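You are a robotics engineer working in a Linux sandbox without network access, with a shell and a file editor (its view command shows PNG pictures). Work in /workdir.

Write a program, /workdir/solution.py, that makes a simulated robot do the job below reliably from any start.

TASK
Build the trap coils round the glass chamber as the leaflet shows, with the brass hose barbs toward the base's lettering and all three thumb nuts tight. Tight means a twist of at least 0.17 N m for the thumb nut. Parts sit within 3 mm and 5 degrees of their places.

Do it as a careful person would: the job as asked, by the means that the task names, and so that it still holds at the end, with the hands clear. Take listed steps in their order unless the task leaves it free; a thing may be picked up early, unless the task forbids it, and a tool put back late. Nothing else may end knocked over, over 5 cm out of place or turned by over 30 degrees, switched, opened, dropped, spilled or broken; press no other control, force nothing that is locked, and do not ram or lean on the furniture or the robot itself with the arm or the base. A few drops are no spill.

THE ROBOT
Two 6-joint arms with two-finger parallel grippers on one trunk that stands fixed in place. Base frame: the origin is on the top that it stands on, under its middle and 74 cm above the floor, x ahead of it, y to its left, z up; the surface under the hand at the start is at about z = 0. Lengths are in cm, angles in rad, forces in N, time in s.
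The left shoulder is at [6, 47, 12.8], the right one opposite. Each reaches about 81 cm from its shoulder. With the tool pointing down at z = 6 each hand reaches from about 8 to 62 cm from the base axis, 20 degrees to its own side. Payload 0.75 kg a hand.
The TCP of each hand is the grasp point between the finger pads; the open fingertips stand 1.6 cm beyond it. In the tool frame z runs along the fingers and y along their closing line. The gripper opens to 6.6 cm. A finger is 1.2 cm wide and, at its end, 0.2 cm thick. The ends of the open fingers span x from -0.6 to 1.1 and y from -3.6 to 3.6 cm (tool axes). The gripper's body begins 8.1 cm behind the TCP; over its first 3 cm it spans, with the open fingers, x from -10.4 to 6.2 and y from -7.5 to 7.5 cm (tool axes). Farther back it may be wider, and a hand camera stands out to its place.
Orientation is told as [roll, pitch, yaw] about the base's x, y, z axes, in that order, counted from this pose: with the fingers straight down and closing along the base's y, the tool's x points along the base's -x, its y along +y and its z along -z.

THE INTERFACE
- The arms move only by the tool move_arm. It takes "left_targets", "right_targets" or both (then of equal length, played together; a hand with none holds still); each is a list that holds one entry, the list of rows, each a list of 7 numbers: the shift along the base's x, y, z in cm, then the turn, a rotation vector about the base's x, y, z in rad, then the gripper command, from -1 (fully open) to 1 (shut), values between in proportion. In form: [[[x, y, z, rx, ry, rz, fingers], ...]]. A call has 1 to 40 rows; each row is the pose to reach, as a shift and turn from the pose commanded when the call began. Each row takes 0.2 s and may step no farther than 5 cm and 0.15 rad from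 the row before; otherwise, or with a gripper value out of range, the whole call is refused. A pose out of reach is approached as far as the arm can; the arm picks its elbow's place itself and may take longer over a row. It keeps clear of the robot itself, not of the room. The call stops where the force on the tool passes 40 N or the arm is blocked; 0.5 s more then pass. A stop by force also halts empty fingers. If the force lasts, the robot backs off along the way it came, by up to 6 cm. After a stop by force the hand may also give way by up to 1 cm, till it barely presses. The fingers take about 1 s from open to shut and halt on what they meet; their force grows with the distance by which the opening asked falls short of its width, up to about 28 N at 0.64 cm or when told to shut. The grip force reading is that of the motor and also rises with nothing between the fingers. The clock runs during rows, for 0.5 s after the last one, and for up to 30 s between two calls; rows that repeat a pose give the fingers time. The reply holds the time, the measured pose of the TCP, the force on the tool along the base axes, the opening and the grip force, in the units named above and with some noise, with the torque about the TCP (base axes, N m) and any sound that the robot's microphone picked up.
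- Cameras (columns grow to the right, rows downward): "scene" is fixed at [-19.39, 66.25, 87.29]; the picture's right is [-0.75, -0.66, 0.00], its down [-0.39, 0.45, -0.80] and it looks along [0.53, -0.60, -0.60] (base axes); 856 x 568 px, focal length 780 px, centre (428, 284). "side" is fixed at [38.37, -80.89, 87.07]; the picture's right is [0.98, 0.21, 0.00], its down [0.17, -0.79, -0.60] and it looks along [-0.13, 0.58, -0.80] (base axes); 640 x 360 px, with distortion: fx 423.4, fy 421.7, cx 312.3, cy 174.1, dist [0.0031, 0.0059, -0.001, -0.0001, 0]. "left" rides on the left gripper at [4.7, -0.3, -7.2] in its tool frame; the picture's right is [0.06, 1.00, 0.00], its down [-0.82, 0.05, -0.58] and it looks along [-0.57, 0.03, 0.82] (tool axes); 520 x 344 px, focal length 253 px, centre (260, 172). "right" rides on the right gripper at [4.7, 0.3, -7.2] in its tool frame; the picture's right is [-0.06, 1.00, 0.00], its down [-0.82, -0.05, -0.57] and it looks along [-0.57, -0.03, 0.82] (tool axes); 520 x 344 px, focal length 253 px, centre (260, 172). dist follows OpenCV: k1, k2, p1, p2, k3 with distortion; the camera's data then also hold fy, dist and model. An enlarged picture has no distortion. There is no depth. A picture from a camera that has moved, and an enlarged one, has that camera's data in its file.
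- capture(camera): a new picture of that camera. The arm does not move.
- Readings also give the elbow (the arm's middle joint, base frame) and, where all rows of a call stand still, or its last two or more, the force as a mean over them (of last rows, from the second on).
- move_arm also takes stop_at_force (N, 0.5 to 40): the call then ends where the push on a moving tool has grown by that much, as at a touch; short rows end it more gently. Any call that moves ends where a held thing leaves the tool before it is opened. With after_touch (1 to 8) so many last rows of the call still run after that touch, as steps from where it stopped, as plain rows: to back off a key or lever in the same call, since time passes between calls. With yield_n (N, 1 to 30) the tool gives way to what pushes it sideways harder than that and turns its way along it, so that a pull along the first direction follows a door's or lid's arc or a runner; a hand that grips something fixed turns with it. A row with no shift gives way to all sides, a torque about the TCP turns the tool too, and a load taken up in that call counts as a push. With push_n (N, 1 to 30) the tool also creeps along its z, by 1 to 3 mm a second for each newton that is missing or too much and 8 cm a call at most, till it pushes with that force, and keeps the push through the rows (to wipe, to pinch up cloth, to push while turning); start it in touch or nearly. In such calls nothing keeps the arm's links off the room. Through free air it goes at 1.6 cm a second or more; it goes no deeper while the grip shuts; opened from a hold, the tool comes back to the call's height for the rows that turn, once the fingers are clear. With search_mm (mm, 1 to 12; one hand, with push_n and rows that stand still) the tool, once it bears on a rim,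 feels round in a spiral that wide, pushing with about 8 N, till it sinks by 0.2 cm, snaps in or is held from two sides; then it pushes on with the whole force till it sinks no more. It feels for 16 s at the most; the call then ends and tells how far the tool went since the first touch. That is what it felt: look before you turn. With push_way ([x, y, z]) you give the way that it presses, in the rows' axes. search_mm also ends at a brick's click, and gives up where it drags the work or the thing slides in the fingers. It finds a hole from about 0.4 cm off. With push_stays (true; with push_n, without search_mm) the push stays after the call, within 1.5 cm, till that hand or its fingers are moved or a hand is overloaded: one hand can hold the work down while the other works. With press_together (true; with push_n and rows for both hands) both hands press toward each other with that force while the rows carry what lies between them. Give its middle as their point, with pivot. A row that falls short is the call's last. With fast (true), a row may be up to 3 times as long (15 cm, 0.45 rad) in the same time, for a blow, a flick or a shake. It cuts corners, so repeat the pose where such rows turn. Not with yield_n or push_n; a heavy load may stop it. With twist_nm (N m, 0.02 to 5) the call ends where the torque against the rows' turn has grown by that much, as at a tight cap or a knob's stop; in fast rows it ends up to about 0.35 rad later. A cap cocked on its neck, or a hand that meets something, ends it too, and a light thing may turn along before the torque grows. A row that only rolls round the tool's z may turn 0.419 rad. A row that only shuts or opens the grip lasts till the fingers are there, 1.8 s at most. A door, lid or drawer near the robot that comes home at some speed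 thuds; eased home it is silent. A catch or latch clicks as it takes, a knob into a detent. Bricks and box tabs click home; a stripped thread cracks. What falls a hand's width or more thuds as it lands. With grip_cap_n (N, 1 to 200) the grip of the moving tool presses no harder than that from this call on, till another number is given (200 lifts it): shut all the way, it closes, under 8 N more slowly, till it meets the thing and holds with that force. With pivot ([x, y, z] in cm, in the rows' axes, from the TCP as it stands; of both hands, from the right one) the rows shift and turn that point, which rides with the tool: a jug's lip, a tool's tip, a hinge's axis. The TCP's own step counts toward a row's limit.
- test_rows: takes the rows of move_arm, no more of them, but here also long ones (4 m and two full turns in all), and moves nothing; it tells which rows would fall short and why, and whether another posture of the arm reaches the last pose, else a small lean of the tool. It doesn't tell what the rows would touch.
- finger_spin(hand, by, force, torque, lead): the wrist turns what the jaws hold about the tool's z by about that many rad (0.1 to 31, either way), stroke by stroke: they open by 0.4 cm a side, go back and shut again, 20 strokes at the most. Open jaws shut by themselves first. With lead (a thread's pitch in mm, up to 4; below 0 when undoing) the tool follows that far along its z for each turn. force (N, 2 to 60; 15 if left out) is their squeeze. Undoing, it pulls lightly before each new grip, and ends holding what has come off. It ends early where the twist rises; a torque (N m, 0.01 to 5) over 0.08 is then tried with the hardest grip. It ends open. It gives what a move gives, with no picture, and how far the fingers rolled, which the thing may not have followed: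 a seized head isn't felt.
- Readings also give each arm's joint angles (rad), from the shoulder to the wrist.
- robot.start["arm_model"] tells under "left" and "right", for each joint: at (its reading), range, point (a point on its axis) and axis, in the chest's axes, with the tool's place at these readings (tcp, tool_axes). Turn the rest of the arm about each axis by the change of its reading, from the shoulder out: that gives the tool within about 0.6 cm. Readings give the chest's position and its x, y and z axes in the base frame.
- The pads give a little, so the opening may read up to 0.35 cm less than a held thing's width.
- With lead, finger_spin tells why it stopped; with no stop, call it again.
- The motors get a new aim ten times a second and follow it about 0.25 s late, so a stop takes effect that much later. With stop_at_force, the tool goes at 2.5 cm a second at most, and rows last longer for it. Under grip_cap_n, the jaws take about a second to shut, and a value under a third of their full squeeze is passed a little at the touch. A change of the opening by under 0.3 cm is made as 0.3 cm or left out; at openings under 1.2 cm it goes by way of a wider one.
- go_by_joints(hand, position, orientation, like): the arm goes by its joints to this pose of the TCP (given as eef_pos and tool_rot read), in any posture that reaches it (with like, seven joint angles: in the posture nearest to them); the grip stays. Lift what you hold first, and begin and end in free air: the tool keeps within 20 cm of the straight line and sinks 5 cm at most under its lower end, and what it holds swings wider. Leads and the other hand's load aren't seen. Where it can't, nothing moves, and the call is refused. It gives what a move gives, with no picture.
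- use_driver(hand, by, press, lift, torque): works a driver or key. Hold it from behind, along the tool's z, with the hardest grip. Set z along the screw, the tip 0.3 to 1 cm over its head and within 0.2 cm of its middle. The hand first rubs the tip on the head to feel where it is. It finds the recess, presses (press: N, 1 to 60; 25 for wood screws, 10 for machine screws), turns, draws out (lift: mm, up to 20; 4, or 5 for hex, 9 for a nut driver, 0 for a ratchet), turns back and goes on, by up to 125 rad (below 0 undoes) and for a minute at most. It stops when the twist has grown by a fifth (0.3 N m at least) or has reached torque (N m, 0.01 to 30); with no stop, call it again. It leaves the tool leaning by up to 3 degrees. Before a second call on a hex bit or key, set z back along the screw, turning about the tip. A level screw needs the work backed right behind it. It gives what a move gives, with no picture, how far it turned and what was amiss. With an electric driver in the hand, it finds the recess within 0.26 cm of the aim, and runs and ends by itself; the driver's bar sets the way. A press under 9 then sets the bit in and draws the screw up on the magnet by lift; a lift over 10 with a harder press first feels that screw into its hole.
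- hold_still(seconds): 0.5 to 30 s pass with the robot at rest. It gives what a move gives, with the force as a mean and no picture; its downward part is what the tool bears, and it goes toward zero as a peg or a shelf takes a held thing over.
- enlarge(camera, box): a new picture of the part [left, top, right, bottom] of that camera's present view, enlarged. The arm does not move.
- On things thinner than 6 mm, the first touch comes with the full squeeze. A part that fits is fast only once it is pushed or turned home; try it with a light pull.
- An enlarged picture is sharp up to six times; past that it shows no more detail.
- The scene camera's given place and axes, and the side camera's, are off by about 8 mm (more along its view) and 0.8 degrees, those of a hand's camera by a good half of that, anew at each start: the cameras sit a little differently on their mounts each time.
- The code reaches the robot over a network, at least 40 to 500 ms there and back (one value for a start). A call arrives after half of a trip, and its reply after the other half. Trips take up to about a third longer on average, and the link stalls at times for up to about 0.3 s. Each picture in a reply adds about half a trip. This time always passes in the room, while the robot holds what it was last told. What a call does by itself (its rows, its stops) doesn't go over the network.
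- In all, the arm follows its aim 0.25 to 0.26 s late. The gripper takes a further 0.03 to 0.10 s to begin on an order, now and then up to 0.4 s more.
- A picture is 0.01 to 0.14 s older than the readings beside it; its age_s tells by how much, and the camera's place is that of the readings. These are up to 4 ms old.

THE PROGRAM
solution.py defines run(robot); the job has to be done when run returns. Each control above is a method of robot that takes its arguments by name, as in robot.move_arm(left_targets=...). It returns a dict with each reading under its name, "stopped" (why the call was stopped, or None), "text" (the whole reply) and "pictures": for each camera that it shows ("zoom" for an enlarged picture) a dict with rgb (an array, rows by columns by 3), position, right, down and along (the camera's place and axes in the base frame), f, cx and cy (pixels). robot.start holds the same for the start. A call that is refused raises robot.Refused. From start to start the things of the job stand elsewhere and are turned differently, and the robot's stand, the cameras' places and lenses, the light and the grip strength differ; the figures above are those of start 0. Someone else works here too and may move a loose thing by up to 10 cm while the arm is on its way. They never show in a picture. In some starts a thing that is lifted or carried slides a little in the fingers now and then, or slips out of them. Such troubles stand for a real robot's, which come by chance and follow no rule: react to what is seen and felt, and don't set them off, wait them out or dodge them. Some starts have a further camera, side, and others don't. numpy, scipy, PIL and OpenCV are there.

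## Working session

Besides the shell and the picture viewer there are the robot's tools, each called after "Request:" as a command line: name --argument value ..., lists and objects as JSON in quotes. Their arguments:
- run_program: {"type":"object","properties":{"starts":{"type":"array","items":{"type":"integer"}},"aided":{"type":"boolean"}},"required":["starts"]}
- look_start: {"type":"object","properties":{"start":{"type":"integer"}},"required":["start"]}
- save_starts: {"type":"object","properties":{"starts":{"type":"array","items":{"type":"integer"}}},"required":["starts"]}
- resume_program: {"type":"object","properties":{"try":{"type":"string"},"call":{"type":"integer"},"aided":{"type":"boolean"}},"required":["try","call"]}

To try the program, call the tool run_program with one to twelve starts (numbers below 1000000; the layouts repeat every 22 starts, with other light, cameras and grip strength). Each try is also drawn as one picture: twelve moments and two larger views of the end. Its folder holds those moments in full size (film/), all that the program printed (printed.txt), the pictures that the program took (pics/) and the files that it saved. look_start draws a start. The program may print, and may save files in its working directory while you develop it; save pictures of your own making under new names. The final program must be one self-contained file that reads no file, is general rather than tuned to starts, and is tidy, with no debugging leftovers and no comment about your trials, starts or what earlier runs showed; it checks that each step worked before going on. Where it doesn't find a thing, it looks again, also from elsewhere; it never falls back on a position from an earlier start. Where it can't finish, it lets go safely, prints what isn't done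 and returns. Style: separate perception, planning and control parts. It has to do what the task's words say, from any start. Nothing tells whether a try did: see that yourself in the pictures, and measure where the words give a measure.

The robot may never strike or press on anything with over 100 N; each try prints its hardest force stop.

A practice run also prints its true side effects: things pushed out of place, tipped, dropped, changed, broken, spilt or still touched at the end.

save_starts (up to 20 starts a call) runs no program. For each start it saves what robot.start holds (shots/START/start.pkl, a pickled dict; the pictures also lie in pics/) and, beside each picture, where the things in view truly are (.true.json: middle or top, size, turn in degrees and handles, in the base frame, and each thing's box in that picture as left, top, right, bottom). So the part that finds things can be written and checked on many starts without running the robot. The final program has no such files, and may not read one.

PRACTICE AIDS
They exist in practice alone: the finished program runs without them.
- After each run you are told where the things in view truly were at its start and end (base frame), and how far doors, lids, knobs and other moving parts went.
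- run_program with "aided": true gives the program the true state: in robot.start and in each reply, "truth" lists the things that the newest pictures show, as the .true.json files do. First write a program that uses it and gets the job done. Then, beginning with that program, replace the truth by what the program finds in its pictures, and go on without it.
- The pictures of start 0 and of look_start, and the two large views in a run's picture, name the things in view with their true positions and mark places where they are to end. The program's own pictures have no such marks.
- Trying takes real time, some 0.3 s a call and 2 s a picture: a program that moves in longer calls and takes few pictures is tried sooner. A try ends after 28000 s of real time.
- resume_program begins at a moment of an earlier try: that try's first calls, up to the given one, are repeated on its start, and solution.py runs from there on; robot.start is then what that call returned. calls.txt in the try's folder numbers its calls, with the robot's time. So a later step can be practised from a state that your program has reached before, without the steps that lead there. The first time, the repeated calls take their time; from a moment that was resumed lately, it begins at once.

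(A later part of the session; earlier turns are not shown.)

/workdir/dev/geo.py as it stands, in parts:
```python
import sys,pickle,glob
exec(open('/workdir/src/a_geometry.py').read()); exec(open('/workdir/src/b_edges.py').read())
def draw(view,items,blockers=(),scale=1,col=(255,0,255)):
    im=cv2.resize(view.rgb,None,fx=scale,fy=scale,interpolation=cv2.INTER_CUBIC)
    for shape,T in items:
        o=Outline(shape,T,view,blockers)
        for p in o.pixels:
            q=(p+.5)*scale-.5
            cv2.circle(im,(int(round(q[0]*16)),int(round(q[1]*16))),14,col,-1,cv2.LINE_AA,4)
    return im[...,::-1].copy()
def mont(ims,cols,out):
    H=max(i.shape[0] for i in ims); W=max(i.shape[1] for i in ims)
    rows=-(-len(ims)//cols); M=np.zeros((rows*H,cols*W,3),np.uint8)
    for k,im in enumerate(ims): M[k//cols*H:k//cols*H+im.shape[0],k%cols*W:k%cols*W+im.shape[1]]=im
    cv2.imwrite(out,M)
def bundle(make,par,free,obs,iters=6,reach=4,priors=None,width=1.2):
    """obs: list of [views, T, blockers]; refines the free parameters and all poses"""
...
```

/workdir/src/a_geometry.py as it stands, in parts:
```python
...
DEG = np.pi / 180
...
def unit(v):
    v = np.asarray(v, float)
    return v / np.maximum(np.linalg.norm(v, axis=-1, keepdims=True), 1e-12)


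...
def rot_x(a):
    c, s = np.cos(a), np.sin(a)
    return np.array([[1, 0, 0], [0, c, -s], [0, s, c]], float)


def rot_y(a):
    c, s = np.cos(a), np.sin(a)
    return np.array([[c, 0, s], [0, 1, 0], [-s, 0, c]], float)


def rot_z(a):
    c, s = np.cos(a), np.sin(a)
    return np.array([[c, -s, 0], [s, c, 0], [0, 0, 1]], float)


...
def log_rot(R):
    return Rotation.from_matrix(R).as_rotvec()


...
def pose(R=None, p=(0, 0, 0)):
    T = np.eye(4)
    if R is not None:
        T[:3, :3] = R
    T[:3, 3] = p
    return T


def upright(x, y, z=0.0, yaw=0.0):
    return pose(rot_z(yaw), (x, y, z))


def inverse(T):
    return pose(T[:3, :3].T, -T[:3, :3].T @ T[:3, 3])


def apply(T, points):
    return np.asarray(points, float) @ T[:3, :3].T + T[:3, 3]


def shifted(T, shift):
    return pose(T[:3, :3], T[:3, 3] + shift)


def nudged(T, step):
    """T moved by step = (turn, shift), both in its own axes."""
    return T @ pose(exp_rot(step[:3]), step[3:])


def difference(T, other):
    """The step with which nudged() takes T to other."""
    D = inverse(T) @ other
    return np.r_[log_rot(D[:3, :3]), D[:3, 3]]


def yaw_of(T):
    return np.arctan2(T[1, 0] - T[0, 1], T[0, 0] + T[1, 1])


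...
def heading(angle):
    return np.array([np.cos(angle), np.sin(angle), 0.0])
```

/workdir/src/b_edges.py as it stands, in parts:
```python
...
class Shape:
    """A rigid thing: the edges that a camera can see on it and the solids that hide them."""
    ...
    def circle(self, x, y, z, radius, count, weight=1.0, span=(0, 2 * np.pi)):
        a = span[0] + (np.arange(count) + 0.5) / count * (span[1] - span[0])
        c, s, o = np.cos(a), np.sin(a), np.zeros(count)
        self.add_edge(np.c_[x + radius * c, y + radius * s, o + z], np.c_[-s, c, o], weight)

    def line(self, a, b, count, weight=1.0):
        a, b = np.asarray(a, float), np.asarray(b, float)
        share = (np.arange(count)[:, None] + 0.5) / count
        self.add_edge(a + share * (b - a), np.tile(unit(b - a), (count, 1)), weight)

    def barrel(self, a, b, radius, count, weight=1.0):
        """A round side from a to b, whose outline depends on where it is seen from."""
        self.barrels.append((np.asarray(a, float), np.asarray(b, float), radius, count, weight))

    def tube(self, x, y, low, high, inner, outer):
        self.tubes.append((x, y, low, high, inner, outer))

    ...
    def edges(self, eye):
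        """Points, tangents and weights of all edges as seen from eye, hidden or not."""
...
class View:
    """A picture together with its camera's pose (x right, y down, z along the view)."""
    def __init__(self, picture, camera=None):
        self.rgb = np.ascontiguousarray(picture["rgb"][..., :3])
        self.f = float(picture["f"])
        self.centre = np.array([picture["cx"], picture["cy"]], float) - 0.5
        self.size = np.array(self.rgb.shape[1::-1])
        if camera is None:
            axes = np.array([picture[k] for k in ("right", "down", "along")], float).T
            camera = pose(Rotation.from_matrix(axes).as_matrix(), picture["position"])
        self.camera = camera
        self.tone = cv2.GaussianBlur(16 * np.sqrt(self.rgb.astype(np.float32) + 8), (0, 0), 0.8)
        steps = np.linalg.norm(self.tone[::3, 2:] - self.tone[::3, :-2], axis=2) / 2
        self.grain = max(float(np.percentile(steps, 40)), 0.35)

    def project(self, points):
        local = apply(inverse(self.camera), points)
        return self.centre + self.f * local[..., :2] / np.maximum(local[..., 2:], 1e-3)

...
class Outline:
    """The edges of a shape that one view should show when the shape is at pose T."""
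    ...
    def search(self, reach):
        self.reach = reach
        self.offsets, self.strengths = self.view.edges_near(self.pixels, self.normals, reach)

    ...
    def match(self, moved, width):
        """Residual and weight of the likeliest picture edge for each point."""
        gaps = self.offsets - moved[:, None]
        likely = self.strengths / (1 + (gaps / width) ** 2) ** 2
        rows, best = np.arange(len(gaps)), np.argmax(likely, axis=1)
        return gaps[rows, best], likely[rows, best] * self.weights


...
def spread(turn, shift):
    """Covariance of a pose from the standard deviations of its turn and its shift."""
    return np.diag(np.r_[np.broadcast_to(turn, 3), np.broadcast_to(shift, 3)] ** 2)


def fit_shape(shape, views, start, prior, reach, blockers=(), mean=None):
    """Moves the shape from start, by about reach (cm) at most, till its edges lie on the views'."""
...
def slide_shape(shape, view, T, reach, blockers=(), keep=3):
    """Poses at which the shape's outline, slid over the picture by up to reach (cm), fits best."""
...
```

```bash
cd /workdir; cat > src/a2_arm.py <<'EOF'
class Arm:
    """Kinematics of one arm: waist, shoulder, elbow, forearm roll, wrist pitch and wrist roll.

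    The shoulder's angle counts from the vertical and the elbow's from the straight arm.
    """

    def __init__(self, start, side):
        model = start["arm_model"][side]
        chest = np.array(start["chest position"], float)
        points, tcp = np.array(model["point"], float) + chest, np.array(model["tcp"], float) + chest
        self.side, self.shoulder = side, points[1]
        self.upper = np.linalg.norm(points[3] - points[1])
        self.fore = np.linalg.norm(points[5] - points[3])
        self.hand = np.linalg.norm(tcp - points[5])
        motors = [0, 1, 3, 4, 5, 6]
        at_start = self.joints(self.read_pose(start), strict=False)
        zero = (at_start - np.array(model["at"])[motors]) * [0, 1, 1, 0, 1, 0]
        self.low, self.high = (np.array(model["range"], float)[motors] + zero[:, None]).T

    def read_pose(self, reply):
        turn = Rotation.from_euler("xyz", reply[self.side + "_tool_rot"]).as_matrix()
        return pose(turn @ DOWNWARD, reply[self.side + "_eef_pos"])

    def chain(self, q):
        """The elbow, the wrist and the tool's pose."""
        waist = rot_z(q[0])
        elbow = self.shoulder + waist @ rot_y(q[1])[:, 2] * self.upper
        R = waist @ rot_y(q[1] + q[2])
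        wrist = elbow + R[:, 2] * self.fore
        R = R @ rot_z(q[3]) @ rot_y(q[4]) @ rot_z(q[5])
        return elbow, wrist, pose(R, wrist + R[:, 2] * self.hand)

    def tool(self, q):
        return self.chain(q)[2]

    def joints(self, T, strict=True, margin=0.08):
        """Joint angles for a tool pose; if strict, None where it is not well within reach."""
        wrist = T[:3, 3] - self.hand * T[:3, 2] - self.shoulder
        cos = (wrist @ wrist - self.upper ** 2 - self.fore ** 2) / (2 * self.upper * self.fore)
        elbow = np.arccos(np.clip(cos, -1, 1))
        waist = np.arctan2(wrist[1], wrist[0])
        shoulder = (np.arctan2(np.hypot(*wrist[:2]), wrist[2])
                    - np.arctan2(self.fore * np.sin(elbow), self.upper + self.fore * np.cos(elbow)))
        M = (rot_z(waist) @ rot_y(shoulder + elbow)).T @ T[:3, :3]
        q = np.array([waist, shoulder, elbow, np.arctan2(M[1, 2], M[0, 2]),
                      np.arccos(np.clip(M[2, 2], -1, 1)), np.arctan2(M[2, 1], -M[2, 0])])
        if strict and (min(elbow, q[4]) < 0.22 + margin or abs(q[3]) > 1.3
                       or np.any(q < self.low + margin) or np.any(q > self.high - margin)):
            return None
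        return q

    def slopes(self, q):
        """Turn and shift of the tool, in base axes, for a small turn of each joint."""
        T, columns = self.tool(q), []
        for step in np.eye(6) * 1e-5:
            moved = self.tool(q + step)
            D = moved[:3, :3] @ T[:3, :3].T
            columns.append(np.r_[D[2, 1], D[0, 2], D[1, 0], moved[:3, 3] - T[:3, 3]] / 1e-5)
        return np.array(columns).T


EOF
cat > src/c_calib.py <<'EOF'
class Calibration:
    """The errors of an arm's joint readings and of its camera's mount, from sights of the base."""

    PRIOR = np.r_[[0.4 * DEG] * 3, [2.5 * DEG] * 3, [0.45 * DEG] * 3, [0.45] * 3, 2.0, 2.0, 0.1]

    def __init__(self, arm, start):
        self.arm = arm
        self.given_mount = inverse(arm.read_pose(start)) @ View(start["pictures"][arm.side]).camera
        self.values = np.zeros(15)                   # joint offsets, mount, the base's x, y and yaw
        self.prior = self.PRIOR.copy()
        self.covariance = np.diag(self.prior ** 2)
        self.base_guess, self.sights = np.eye(4), []

    @property
    def offsets(self):
        return self.values[:6]

    @property
    def mount(self):
        return nudged(self.given_mount, self.values[6:12])

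    @property
    def base(self):
        return self.base_guess @ upright(self.values[12], self.values[13], 0, self.values[14])

    def expect_base(self, T, sure):
        self.base_guess = T
        self.prior[12:] = (0.1, 0.1, 0.003) if sure else self.PRIOR[12:]
        self.covariance = np.diag(self.prior ** 2)

    def read_joints(self, picture):
        return self.arm.joints(View.camera_of(picture) @ inverse(self.given_mount), strict=False)

    def camera(self, read):
        return self.arm.tool(read + self.offsets) @ self.mount

    def base_in_camera(self, read):
        return inverse(self.camera(read)) @ self.base

    def slopes(self, read):
        """How the base, as the camera sees it, moves with each of the values."""
        kept, seen, columns = self.values, self.base_in_camera(read), []
        for step in np.eye(15) * 1e-5:
            self.values = kept + step
            columns.append(difference(seen, self.base_in_camera(read)) / 1e-5)
        self.values = kept
        return np.array(columns).T

    def doubt(self, read):
        """Covariance of the base's pose, as the camera should see it."""
        slopes = self.slopes(read)
        return slopes @ self.covariance @ slopes.T + spread(0.15 * DEG, 0.06)

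    def add(self, read, seen, covariance):
        self.sights.append((read, seen, np.linalg.inv(covariance + spread(0.05 * DEG, 0.02))))
        for _ in range(3):
            information = np.diag(self.prior ** -2.0)
            pull = -information @ self.values
            for read, seen, stiffness in self.sights:
                slopes, gap = self.slopes(read), difference(self.base_in_camera(read), seen)
                weighted = stiffness / (1 + gap @ stiffness @ gap / 30) @ slopes
                information = information + slopes.T @ weighted
                pull = pull + weighted.T @ gap
            self.covariance = np.linalg.inv(information)
            self.values = self.values + self.covariance @ pull


EOF
python3 - <<'EOF'
import re
s=open('/workdir/src/b_edges.py').read()
s=s.replace('''        if camera is None:
            axes = np.array([picture[k] for k in ("right", "down", "along")], float).T
            camera = pose(Rotation.from_matrix(axes).as_matrix(), picture["position"])
        self.camera = camera
''','''        self.camera = self.camera_of(picture) if camera is None else camera
''')
s=s.replace('''    def project(self, points):
        local = apply(inverse(self.camera)''','''    @staticmethod
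    def camera_of(picture):
        axes = np.array([picture[k] for k in ("right", "down", "along")], float).T
        return pose(Rotation.from_matrix(axes).as_matrix(), picture["position"])

    def project(self, points):
        local = apply(inverse(self.camera)''')
open('/workdir/src/b_edges.py','w').write(s)
EOF
cat > src/b2_shapes.py <<'EOF'
# The kit's measures. Each part's frame has its origin in the middle of its underside; on the base
# and the rings x points to a rod or an ear, and the lettering and the hose barbs lie toward -x.
BASE_HALF, BASE_TOP, SOCKET_TOP = 7.0, 1.0, 1.97
ROD_RADIUS, ROD_TOP = 0.29, 11.87
RODS = np.array([5.2 * heading(k * 120 * DEG) for k in range(3)])


def base_shape(rods_from=BASE_TOP):
    shape, a = Shape(), BASE_HALF - 0.02
    corners = [(a, a), (-a, a), (-a, -a), (a, -a)]
    for here, there in zip(corners, corners[1:] + corners[:1]):
        shape.line((*here, BASE_TOP), (*there, BASE_TOP), 30)
        shape.circle(*np.sign(here) * 6.1, BASE_TOP + 0.05, 0.43, 8, 0.3)
    shape.box((-a, -a, 0), (a, a, BASE_TOP))
    for x, y, _ in RODS:
        shape.barrel((x, y, rods_from), (x, y, ROD_TOP - 0.2), ROD_RADIUS - 0.01, 20)
        shape.circle(x, y, ROD_TOP, 0.2, 8)
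        shape.tube(x, y, BASE_TOP, ROD_TOP - 0.12, 0, ROD_RADIUS - 0.01)
    for radius in (1.29, 1.7):
        shape.circle(0, 0, SOCKET_TOP, radius, 24, 0.7)
    shape.tube(0, 0, BASE_TOP, SOCKET_TOP, 1.29, 1.7)
    return shape


EOF
cat > src/e_hand.py <<'EOF'
# ======================================================================================
# CONTROL
# ======================================================================================
class Stopped(Exception):
    """A move ended early, on a force or a blocked arm."""


class Hand:
    """Moves one arm in true (calibrated) coordinates and works its gripper and its camera."""

    FRICTION = np.array([4.0, 11.0, 10.0, 4.5, 4.5, 4.0]) * 1e-3     # how far each joint trails its aim
    FULL_OPENING = 6.6

    def __init__(self, robot, side):
        self.robot, self.side = robot, side
        self.arm = Arm(robot.start, side)
        self.calibration = Calibration(self.arm, robot.start)
        self.take(robot.start)
        self.aim = self.read.copy()                  # the joints as last commanded
        self.bias = np.zeros(6)                      # aim less reading, when friction bears nothing
        self.fingers = -1.0

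    # ---- readings
    def take(self, reply):
        self.reply = reply
        self.read = self.arm.joints(self.arm.read_pose(reply), strict=False)
        self.width = float(reply[self.side + "_gripper_width"])

    @property
    def q(self):
        return self.read + self.calibration.offsets

    @property
    def tool(self):
        return self.arm.tool(self.q)

    def view(self, picture):
        self.read = self.calibration.read_joints(picture)
        return View(picture, self.calibration.camera(self.read))

    def look(self):
        return self.view(self.robot.capture(camera=self.side)["pictures"][self.side])

    def look_closer(self, whole, points, most=5.0):
        """An enlarged view that just holds these points."""
        box = framing(whole, points, most)
        return self.view(self.robot.enlarge(camera=self.side, box=box)["pictures"]["zoom"])

    # ---- moves
    def play(self, aims, **options):
        """Sends joint aims as rows, in as many calls as that takes."""
        for first in range(0, len(aims), 40):
            origin, rows = self.arm.tool(self.aim), []
            for aim in aims[first:first + 40]:
                T = self.arm.tool(aim)
                row = np.r_[T[:3, 3] - origin[:3, 3], log_rot(T[:3, :3] @ origin[:3, :3].T), self.fingers]
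                rows.append([float(v) for v in row])
            self.take(self.robot.move_arm(**{self.side + "_targets": [rows]}, **options))
            if self.reply["stopped"]:
                self.aim, self.bias = self.read + self.bias, self.bias
                raise Stopped(self.reply["stopped"])
            self.aim = np.array(aim)

    def follow(self, path, speed=14.0, lead=True):
        """Runs along joint waypoints (true angles), easing in and out; speed is in cm/s."""
        path = np.array([self.q] + list(path))
        tools = [self.arm.tool(q) for q in path]
        steps = [difference(a, b) for a, b in zip(tools, tools[1:])]
        cost = np.cumsum([0] + [max(np.linalg.norm(s[3:]) / (0.2 * speed), np.linalg.norm(s[:3]) / 0.12, 1e-6)
                                for s in steps])
        ramp = [0.12, 0.3, 0.6] if cost[-1] > 2.1 else [0.3] if cost[-1] > 0.7 else []
        middle = max(int(np.ceil(cost[-1] - 2 * sum(ramp))), 1)
        marks = np.cumsum(ramp + [1.0] * middle + ramp[::-1])
        marks *= cost[-1] / marks[-1]
        qs = np.array([np.interp(marks, cost, column) for column in path.T]).T
        moves = np.diff(np.vstack([self.q, qs]), axis=0)
        ways, way = [], np.zeros(6)
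        for move in moves:
            way = np.clip(way + move / 0.002, -1, 1)
            ways.append(way)
        aims = qs - self.calibration.offsets + self.bias + lead * np.array(ways) * self.FRICTION
        rest = qs[-1] - self.calibration.offsets + self.bias
        self.play(list(aims) + [aims[-1], rest])

    def settle(self, T, focus=None, tolerance=(0.5 * DEG, 0.5 * DEG, 0.05, 0.15), tries=12):
        """Works the joints against their friction till the tool is at T.

        focus is the point that matters, in the tool's frame; the tolerances are for tilt, for yaw
        and for that point's error sideways and in height. Returns whether they were met.
        """
        focus = np.zeros(3) if focus is None else focus
        tilt, yaw, aside, height = tolerance
        scales = np.array([tilt, tilt, yaw, aside, aside, height])
        for attempt in range(tries + 1):
            now = self.tool
            error = np.r_[log_rot(T[:3, :3] @ now[:3, :3].T), apply(T, focus) - apply(now, focus)] / scales
            if max(np.hypot(*error[:2]), abs(error[2]), np.hypot(*error[3:5]), abs(error[5])) < 1:
                return True
            if attempt == tries:
                return False
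            slopes = self.arm.slopes(self.q)
            slopes[3:] += np.cross(slopes[:3].T, now[:3, :3] @ focus).T
            step = fewest_joints(slopes / scales[:, None], error)
            if np.abs(step).max() > 0.05:
                step = self.arm.joints(T, strict=False) - self.q
            way, goal = np.sign(step), self.read + step
            push = goal + self.bias + way * self.FRICTION
            self.play([push, push, goal + self.bias])
            self.bias = self.bias + np.abs(way) * np.clip(0.45 * (goal - self.read), -0.01, 0.01)
            TRACE.append((step, self.read - (goal - step), self.bias.copy()))


def fewest_joints(slopes, error):
    """A joint step that removes the error, moving as few joints as it can: each adds scatter."""
    best, lowest = None, np.inf
    scatter = np.sum((slopes * 0.0012) ** 2, axis=0) + 0.03
    for chosen in itertools.product((False, True), repeat=6):
        chosen = np.array(chosen)
        if chosen.any():
            step = np.zeros(6)
            step[chosen] = np.linalg.lstsq(slopes[:, chosen], error, rcond=1e-3)[0]
            cost = np.sum((slopes @ step - error) ** 2) + 0.4 * scatter[chosen].sum()
            if cost < lowest:
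                best, lowest = step, cost
    return best


def framing(view, points, most):
    """A box of the view's own proportions round these points, enlarged by most at the most."""
    pixels = np.clip(view.project(points) + 0.5, 0, view.size)
    low, high = pixels.min(axis=0), pixels.max(axis=0)
    half = view.size / 2 * np.clip(np.max((high - low) / view.size), 1 / most, 1)
    middle = np.clip((low + high) / 2, half, view.size - half)
    return [float(v) for v in np.r_[middle - half, middle + half]]


TRACE = []
EOF
cat > dev/lib.py <<'EOF'
import glob, pickle, sys, time
for _f in sorted(glob.glob('/workdir/src/[a-z]_*.py')+glob.glob('/workdir/src/[a-z][0-9]_*.py'),key=lambda f:(f.split('/')[-1][0],f.split('/')[-1][1].replace('_','0'))):
    exec(compile(open(_f).read(),_f,'exec'))
np.set_printoptions(precision=2,suppress=True,linewidth=170)
EOF
cat > solution.py <<'EOF'
exec(open('/workdir/dev/lib.py').read())
def tp(p,yaw,pitch=0,roll=0): return pose(rot_z(yaw)@rot_y(pitch)@rot_x(roll)@DOWNWARD,p)
def run(robot):
    out=open('out.txt','w'); P=lambda *a:print(*a,file=out,flush=True)
    h=Hand(robot,'right'); cal=h.calibration; cal.expect_base(upright(35,-18),False); B=base_shape()
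    def go(T):
        q=h.arm.joints(T); assert q is not None,T
        h.follow([h.q+(q-h.q)*s for s in np.linspace(0,1,12)[1:]])
    def aim_at(X,yaw,pitch,dist,roll=0,off=(-.36,0,.93)):
        T=tp((0,0,0),yaw,pitch,roll); return shifted(T,np.array(X)-apply(T,cal.mount[:3,3]+unit(off)*dist))
    for yaw,pitch,dist,roll in ((0,0,33,0),(0.7,0,27,0),(1.5,-.2,30,0),(2.4,.1,27,0),(1.5,.25,26,0),(.3,0.1,26,.25),(-.7,0,27,0),(-1.5,0,28,0),(-.4,-.3,28,0),(0,.2,24,0)):
        go(aim_at((35,-18,3),yaw,pitch,dist,roll))
        w=h.look(); z=h.look_closer(w,apply(cal.base,np.vstack([B.points]))); D=cal.doubt(h.read); sd=np.sqrt(np.diag(D))
        reach=min(4.5,3*sd[3:].max()+.2)
        c=slide_shape(B,w,cal.base,reach)
        f=max([fit_shape(B,[w,z],T,D*4,min(1,reach),mean=cal.base) for _,T in c],key=lambda f:f.support)
        d=difference(cal.base,f.T)
        cal.add(h.read,inverse(z.camera)@f.T,f.covariance*4)
        P(round(f.support,2),int(f.count),'pred err',d[:3]/DEG,d[3:],'sd',sd[3:],'off',cal.offsets/DEG,cal.values[9:12],cal.base[:2,3],round(time.process_time(),1))
    rng=np.random.default_rng(0)
    for i in range(8):
        T=tp((35+rng.normal()*3,-18+rng.normal()*3,16+rng.normal()),rng.uniform(-1,2))
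        go(T); e0=(h.tool[:3,3]-T[:3,3])*10; TRACE.clear()
        ok=h.settle(T); P('settle',e0,ok,len(TRACE),(h.tool[:3,3]-T[:3,3])*10,h.bias*1e3)
        if i in(0,5):
            for s,m,b in TRACE:P('    ',s*1e3,m*1e3)
    log=[]
    for name,X,hgt,rad in (('plate',(16.7,-11.2),1,7),('coil',(38.4,-2.9),1.8,7),('spacer',(49.6,-16.7),3.6,1.3),('nut',(36.6,-38.2),1.3,1.8),('glass',(30.7,-27),7,1.8)):
        for yaw,pitch,dist in ((0,0,20),(.8,-.3,19),(1.6,-.1,19),(-.6,-.2,19),(.6,.2,20),(.5,-.55,16),(.5,0,13)):
            if name=='nut':dist-=3
            if name=='glass' : dist+=4
            if name=='spacer': dist+=4
            T=aim_at((*X,hgt/2),yaw,pitch,dist,off=(-.4,0,.92))
            if h.arm.joints(T) is None or (name in('glass','spacer') and T[2,3]<14.5) or (name=='coil' and T[2,3]<9): continue
            up=shifted(T,(0,0,max(0,15-T[2,3])))
            if h.arm.joints(up) is None: continue
            go(up); go(T)
            w=h.look(); pts=[(X[0]+a*rad,X[1]+b*rad,c) for a,b in((1,0),(0,1),(-1,0),(0,-1),(.7,.7),(-.7,.7),(.7,-.7),(-.7,-.7)) for c in(0,hgt)]
            z=h.look_closer(w,np.array(pts),6); log.append((name,dict(rgb=z.rgb,f=z.f,cx=z.centre[0]+.5,cy=z.centre[1]+.5),z.camera))
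            go(up)
    go(tp((25,-30,16),0)); go(tp((26,-38,8),0,0))
    for g in (-1,-.5,0,.5,1):
        h.fingers=g; h.play([h.aim]*6); w=h.look(); log.append(('finger',dict(rgb=w.rgb,f=w.f,cx=w.centre[0]+.5,cy=w.centre[1]+.5,width=h.width),cal.mount))
    pickle.dump(log,open('log.pkl','wb'))
EOF
```

```text
(no output)
```

Request:
run_program --starts '[0]'

```text
start 0: the program ran to its end; ended at 337 s after 213 calls; force stops 0; side effects: none; picture: runs/008_start0/film.png
truly, at the start (base frame, cm): cooling plate middle [16.7, -11.2, 0.5], turned 150.0 degrees; magnet coil middle [38.4, -2.9, 0.9], turned 172.0 degrees; cooling plate middle [16.4, -30.9, 0.5], turned -80.0 degrees; magnet coil middle [45.2, -34.7, 0.9], turned -90.0 degrees; glass trap chamber middle [30.7, -27.0, 3.5], turned -97.0 degrees; spacer middle [41.4, 5.7, 1.8], turned 166.0 degrees; spacer middle [49.5, 6.9, 1.8], turned -164.0 degrees; spacer middle [49.6, -16.7, 1.8], turned 144.0 degrees; thumb nut middle [49.7, -48.7, 0.7], turned 9.0 degrees; thumb nut middle [36.6, -38.2, 0.7], turned 102.0 degrees; thumb nut middle [55.6, -47.1, 0.7], turned 87.0 degrees; heater sleeve middle [35.8, 47.8, 2.9], turned -90.0 degrees; narrow shield tube middle [45.8, 50.3, 4.5], turned -90.0 degrees; wide shield lid middle [28.8, 57.3, 0.8], turned -90.0 degrees; vapour cell middle [27.3, 22.8, 2.5], turned -90.0 degrees; copper solenoid middle [36.8, 21.8, 3.8], turned -90.0 degrees
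truly, at the end (base frame, cm): cooling plate middle [16.7, -11.2, 0.5], turned 150.0 degrees; magnet coil middle [38.4, -2.9, 0.9], turned 172.0 degrees; cooling plate middle [16.4, -30.9, 0.5], turned -80.0 degrees; magnet coil middle [45.2, -34.7, 0.9], turned -90.0 degrees; glass trap chamber middle [30.7, -27.0, 3.5], turned -97.0 degrees; spacer middle [41.4, 5.7, 1.8], turned 166.0 degrees; spacer middle [49.5, 6.9, 1.8], turned -164.0 degrees; spacer middle [49.6, -16.7, 1.8], turned 144.0 degrees; thumb nut middle [49.7, -48.7, 0.7], turned 9.0 degrees; thumb nut middle [36.6, -38.2, 0.7], turned 102.0 degrees; thumb nut middle [55.6, -47.1, 0.7], turned 87.0 degrees; lens brush middle [23.8, -66.0, 5.2], turned -90.0 degrees; swab tube middle [31.3, -66.0, 4.9], turned -90.0 degrees; dust blower middle [15.3, -66.0, 5.8], turned -90.0 degrees; heater sleeve middle [35.8, 47.8, 2.9], turned -90.0 degrees; narrow shield tube middle [45.8, 50.3, 4.5], turned -90.0 degrees
```

```bash
cd /workdir/runs/008_start0; cat out.txt
```

```text
0.91 594 pred err [-4.08 -0.2  -0.96] [ 0.87 -3.75 -0.23] sd [2.89 2.93 0.67] off [ 0.02 -0.17 -0.16  2.55 -2.72 -0.19] [ 0.03  0.09 -0.19] [ 35.63 -18.47] 0.5
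0.95 598 pred err [-0.13 -0.35 -0.06] [0.51 0.35 0.1 ] sd [0.43 0.38 0.09] off [-0.   -0.14 -0.1   2.52 -2.44 -2.01] [ 0.39 -0.16 -0.35] [ 35.37 -17.88] 0.6
0.88 595 pred err [ 0.03 -0.47 -0.16] [0.09 0.02 0.15] sd [0.11 0.14 0.09] off [ 0.01 -0.34 -0.06  2.31 -2.17 -0.6 ] [ 0.51 -0.32 -0.29] [ 35.25 -18.08] 0.7
0.92 586 pred err [-0.44 -0.27 -0.02] [-0.04 -0.16  0.04] sd [0.11 0.14 0.08] off [ 0.01 -0.39  0.32  2.37 -2.42 -1.04] [ 0.42 -0.32 -0.45] [ 35.18 -18.18] 0.8
0.89 600 pred err [-0.25 -0.02  0.09] [ 0.05  0.03 -0.01] sd [0.06 0.07 0.07] off [ 0.   -0.35  0.12  2.39 -2.28 -1.18] [ 0.41 -0.39 -0.39] [ 35.21 -18.14] 1.0
0.92 601 pred err [ 0.08 -0.17 -0.16] [0.1  0.   0.06] sd [0.06 0.07 0.06] off [ 0.01 -0.37  0.09  2.32 -2.21 -1.07] [ 0.38 -0.43 -0.37] [ 35.24 -18.2 ] 1.1
0.92 590 pred err [-0.12 -0.41  0.03] [ 0.04 -0.03 -0.01] sd [0.07 0.06 0.06] off [ 0.01 -0.38  0.16  2.38 -2.25 -1.25] [ 0.41 -0.4  -0.39] [ 35.2  -18.19] 1.2
0.85 572 pred err [-0.29 -0.3   0.08] [ 0.06 -0.02 -0.  ] sd [0.06 0.06 0.06] off [ 0.   -0.37  0.13  2.44 -2.24 -1.45] [ 0.41 -0.38 -0.38] [ 35.19 -18.15] 1.4
0.87 597 pred err [-0.35 -0.11 -0.  ] [-0.04 -0.14 -0.11] sd [0.07 0.06 0.06] off [ 0.01 -0.3  -0.05  2.37 -2.14 -1.31] [ 0.41 -0.4  -0.34] [ 35.25 -18.16] 1.5
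0.88 597 pred err [ 0.02 -0.16 -0.06] [ 0.06 -0.    0.  ] sd [0.06 0.06 0.06] off [ 0.01 -0.3  -0.09  2.36 -2.1  -1.34] [ 0.41 -0.4  -0.33] [ 35.25 -18.17] 1.7
settle [-2.33 -1.62 -5.17] True 9 [ 0.16 -0.43 -0.15] [-3.25 -7.91 -5.96  9.74 -0.08 -1.96]
     [ -7.12  -4.29 -11.82  12.27   0.   -11.65] [-1.41  0.17 -6.29  4.34  2.17 -2.46]
     [-5.71 -3.44 -7.22  7.98  0.   -9.13] [ 0.62 -2.37  2.09  1.22 -4.04 -0.62]
     [-6.34 -2.77 -6.27  6.79  0.   -8.53] [-1.26 -0.07 -4.58  2.96 -1.1  -2.98]
     [-5.08 -3.59  0.    3.86 -1.   -5.53] [-1.72  0.02 -0.03 -0.08 -0.07 -1.71]
     [-3.36 -3.59  0.    3.94 -0.9  -3.82] [-6.55 -0.26  0.89  4.74 -0.88 -9.27]
     [ 2.81 -3.28 -1.02  0.    0.    4.95] [ 0.44 -0.87 -4.31 -0.81  0.27  0.32]
     [2.76 0.   0.   0.   4.1  5.13] [-0.17 -0.42  0.38 -1.48  3.33  0.07]
     [3.65 0.   0.   0.   0.   6.01] [-0.07  1.73 -2.33  0.51  3.55 -0.15]
     [3.47 0.   0.   0.   0.   5.84] [ 2.43 -1.12  1.53  0.03 -1.21  4.44]
settle [-1.    0.6   2.53] True 5 [-0.41 -0.21 -0.29] [  4.37  -4.94  -6.6  -11.67  -2.78   6.01]
settle [-1.   -0.96 -0.82] True 3 [0.05 0.14 0.28] [ -7.46  -1.35 -11.56   6.18  -2.79  -9.91]
settle [ 1.49 -1.09  0.38] True 2 [-0.07 -0.19  0.32] [ -6.45  -0.99 -11.54   6.33  -2.39  -9.91]
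settle [-0.11  0.58 -0.84] True 4 [ 0.23 -0.13 -0.5 ] [  0.13  -0.75 -12.74  -0.41   5.41  -3.52]
settle [-0.15 -1.09 -1.31] True 1 [ 0.34  0.1  -1.27] [  1.91  -2.36 -12.74  -3.93   5.22  -1.77]
     [ 5.59 -2.83  0.   -9.28 -4.9   8.79] [ 1.62  0.76 -1.25 -1.45 -4.48  4.91]
settle [-0.66 -1.44 -2.99] True 5 [-0.08  0.24  0.26] [  7.14 -10.98  -5.51 -13.54 -15.73   5.58]
settle [1.16 0.35 0.61] True 4 [-0.17  0.39  0.58] [ -0.54  -0.57 -13.04  -2.58   1.8    0.61]
```

```bash
cd /workdir; cat > dev/geo.py.new <<'EOF'
exec(open('/workdir/dev/lib.py').read())
EOF
sed -n '3,$p' dev/geo.py >> dev/geo.py.new; mv dev/geo.py.new dev/geo.py
cat > /tmp/t4.py <<'EOF'
exec(open('/workdir/dev/geo.py').read())
L=pickle.load(open('runs/008_start0/log.pkl','rb'))
def ring(p):
    s=Shape();h=p['h']
    s.circle(0,0,h,p['ro'],60); s.circle(0,0,h,p['ri'],40); s.circle(0,0,0,p['rob'],60,.6); s.circle(0,0,0,p['rib'],40,.6)
    s.tube(0,0,0,h,p['ri']+.02,p['ro'])
    for k in range(3):
        x,y,_=heading(k*2*np.pi/3)*p['R']
        s.circle(x,y,h,p['re'],16,span=(k*2.094-2.4,k*2.094+2.4)); s.circle(x,y,0,p['reb'],12,.6,span=(k*2.094-2.4,k*2.094+2.4)); s.circle(x,y,h-.1,p['rh'],10); s.tube(x,y,0,h-.1,p['rh'],p['re'])
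        s.barrel((x,y,0),(x,y,h),p['re'],4)
        s.box((p['ro']-.1,-.4,0),(p['R']-.5,.4,h),k*2*np.pi/3)
    return s
def spacer(p):
    s=Shape();h=p['h']; s.circle(0,0,h,p['rt'],24); s.circle(0,0,0,p['r'],24); s.circle(0,0,h-.08,p['ri'],16); s.barrel((0,0,0),(0,0,h),p['r'],16); s.tube(0,0,0,h-.08,p['ri'],p['r']); return s
def nut(p):
    s=Shape();h=p['h']; s.circle(0,0,h,p['rt'],44); s.circle(0,0,p['z'],p['r'],44); s.circle(0,0,h-.03,p['ri'],16); s.barrel((0,0,p['z']),(0,0,h),p['r'],6); s.tube(0,0,p['z'],h-.03,p['ri'],p['r']);s.circle(0,0,0,p['rc'],16,.5); return s
def glass(p):
    s=Shape();h=p['h']; s.circle(0,0,h,p['rt'],20); s.circle(0,0,p['hs'],p['r'],20); s.barrel((0,0,p['hf']),(0,0,p['hs']),p['r'],20); s.circle(0,0,p['hf'],p['rf'],24);s.circle(0,0,0,p['rfb'],24); s.barrel((0,0,0),(0,0,p['hf']),p['rf'],6)
    s.tube(0,0,0,p['hf'],0,p['rf']); s.tube(0,0,p['hf'],p['hs'],0,p['r']); return s
jobs=[('plate',ring,dict(h=1,ro=4.0,ri=2.1,rob=4.0,rib=2.1,R=5.2,re=.85,reb=.85,rh=.34),(16.7,-11.2),[150+90,150-90]),
('coil',ring,dict(h=1.8,ro=4.1,ri=2.2,rob=4.1,rib=2.2,R=5.2,re=.85,reb=.85,rh=.34),(38.4,-2.9),[172+90,172-90]),
('spacer',spacer,dict(h=3.6,rt=.7,r=.7,ri=.34),(49.6,-16.7),[0]),
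('nut',nut,dict(h=1.3,rt=1.2,r=1.22,z=.4,ri=.3,rc=.6),(36.6,-38.2),[0]),
('glass',glass,dict(h=7,rt=.75,r=1.0,hs=6.7,hf=1.2,rf=1.25,rfb=1.25),(30.7,-27),[0])]
ims=[]
for name,mk,par,X,yaws in jobs:
    obs=[]
    for n,pic,cam in L:
        if n!=name: continue
        v=View(pic,cam); fs=[]
        for yaw in yaws:
            for _,T in slide_shape(mk(par),v,upright(*X,0,yaw*DEG),1.4,keep=2):
                fs.append(fit_shape(mk(par),[v],T,spread([.003,.003,.05],[.5,.5,.05]),.4,mean=upright(*X,0,yaw*DEG)))
        f=max(fs,key=lambda f:f.support); print(name,round(f.support,2),f.T[:3,3],round(yaw_of(f.T)/DEG,1)); obs.append([[v],f.T,()])
    fixed={'plate':['R'],'coil':['R'],'spacer':['h'],'nut':['h'],'glass':['h']}[name]
    # common pose from all views
    T=obs[0][1]; ob=[[[o[0][0] for o in obs],T,()]]
    if name in('plate','coil'): bundle(mk,par,[k for k in par if k not in fixed],obs,iters=8,reach=6)
    else:
        for k in par:
            pass
        import copy
        P0=dict(par)
        def res(x):
            p=dict(par,**dict(zip(free,x[:len(free)]))); sh=mk(p); r=[]
            for i,(o,(g,w)) in enumerate(zip(outs,ms)):
                Ti=upright(X0[i][0]+x[len(free)+3*i],X0[i][1]+x[len(free)+3*i+1],x[len(free)+3*i+2])
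                eye=apply(inverse(Ts[i]),o.view.camera[:3,3]); px=o.view.project(apply(Ti,sh.edges(eye)[0][o.index]))
                r.append(np.sqrt(w)*(np.sum((px-o.pixels)*o.normals,1)-g)); r.append([x[len(free)+3*i+2]/.02])
            return np.concatenate(r)
        free=[k for k in par if k not in fixed]; X0=[o[1][:2,3].copy() for o in obs]; x=np.r_[[par[k] for k in free],np.zeros(3*len(obs))]
        for it in range(6):
            par.update(zip(free,x)); Ts=[upright(X0[i][0]+x[len(free)+3*i],X0[i][1]+x[len(free)+3*i+1],x[len(free)+3*i+2]) for i in range(len(obs))]
            outs=[Outline(mk(par),T,o[0][0]) for T,o in zip(Ts,obs)]; ms=[]
            for o in outs: o.search(12); ms.append(o.match(np.zeros(len(o.points)),6/(1+it*.6)))
            x=least_squares(res,x).x
        for o,T in zip(obs,Ts): o[1]=T
        print({k:round(v,3) for k,v in par.items()},np.array([T[:3,3] for T in Ts]).ravel())
    for o in obs[:1]+obs[-2:]: ims.append(draw(o[0][0],[(mk(par),o[1])]))
mont(ims,3,'/tmp/a.png')
EOF
python3 /tmp/t4.py
```

```text
plate 0.42 [ 17.03 -11.05   0.08] -119.7
plate 0.5 [ 16.99 -11.25   0.04] -119.5
plate 0.44 [ 17.21 -11.     0.  ] -120.0
plate 0.47 [ 16.95 -10.92   0.11] -119.8
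plate 0.46 [ 17.14 -10.93   0.04] -120.0
plate 0.47 [ 16.94 -11.32  -0.05] -119.4
plate 0.39 [ 17.09 -11.09   0.1 ] -119.7
rms 0.262 h=0.971(0.005) ro=4.101(0.001) ri=2.198(0.001) rob=4.097(0.003) rib=2.212(0.004) re=0.852(0.001) reb=0.848(0.003) rh=0.336(0.001)
coil 0.85 [38.87 -1.36 -0.07] -97.3
coil 0.85 [38.88 -1.45 -0.09] -97.4
coil 0.86 [38.87 -1.35 -0.05] -97.4
coil 0.72 [38.89 -1.39 -0.11] -97.3
rms 0.319 h=1.777(0.011) ro=4.093(0.002) ri=2.221(0.002) rob=4.101(0.005) rib=2.219(0.008) re=0.841(0.002) reb=0.842(0.005) rh=0.344(0.003)
spacer 0.98 [ 50.08 -15.98   0.08] 0.0
spacer 0.99 [ 50.09 -15.9    0.08] -0.0
spacer 0.98 [ 50.06 -15.99   0.06] 0.0
{'h': 3.6, 'rt': np.float64(0.711), 'r': np.float64(0.71), 'ri': np.float64(0.352)} [ 50.12 -15.97  -0.01  50.09 -15.85   0.01  50.11 -16.02  -0.02]
nut 0.38 [ 37.42 -37.53   0.02] 0.0
nut 0.51 [ 37.48 -37.51   0.03] 0.0
nut 0.5 [ 37.35 -37.44  -0.01] -0.0
nut 0.51 [ 37.38 -37.62   0.01] 0.0
nut 0.44 [ 37.36 -37.51   0.  ] 0.0
nut 0.57 [ 37.56 -37.67   0.05] 0.0
nut 0.48 [ 37.43 -37.52   0.02] 0.0
{'h': 1.3, 'rt': np.float64(1.215), 'r': np.float64(1.234), 'z': np.float64(0.4), 'ri': np.float64(0.326), 'rc': np.float64(0.65)} [ 37.43 -37.54  -0.    37.52 -37.48   0.01  37.37 -37.43  -0.    37.39 -37.64   0.    37.38 -37.5   -0.    37.62 -37.63   0.01  37.47 -37.5   -0.01]
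glass 0.77 [ 31.25 -26.46   0.06] -0.0
glass 0.63 [ 31.29 -26.44   0.06] -0.0
glass 0.7 [ 31.28 -26.39   0.06] -0.0
glass 0.71 [ 31.23 -26.57   0.01] 0.0
glass 0.81 [ 31.28 -26.41   0.02] 0.0
{'h': 7, 'rt': np.float64(0.806), 'r': np.float64(1.002), 'hs': np.float64(6.788), 'hf': np.float64(1.201), 'rf': np.float64(1.224), 'rfb': np.float64(1.24)} [ 31.24 -26.46  -0.01  31.27 -26.45   0.02  31.27 -26.4    0.01  31.19 -26.54  -0.02  31.26 -26.42  -0.01]
```

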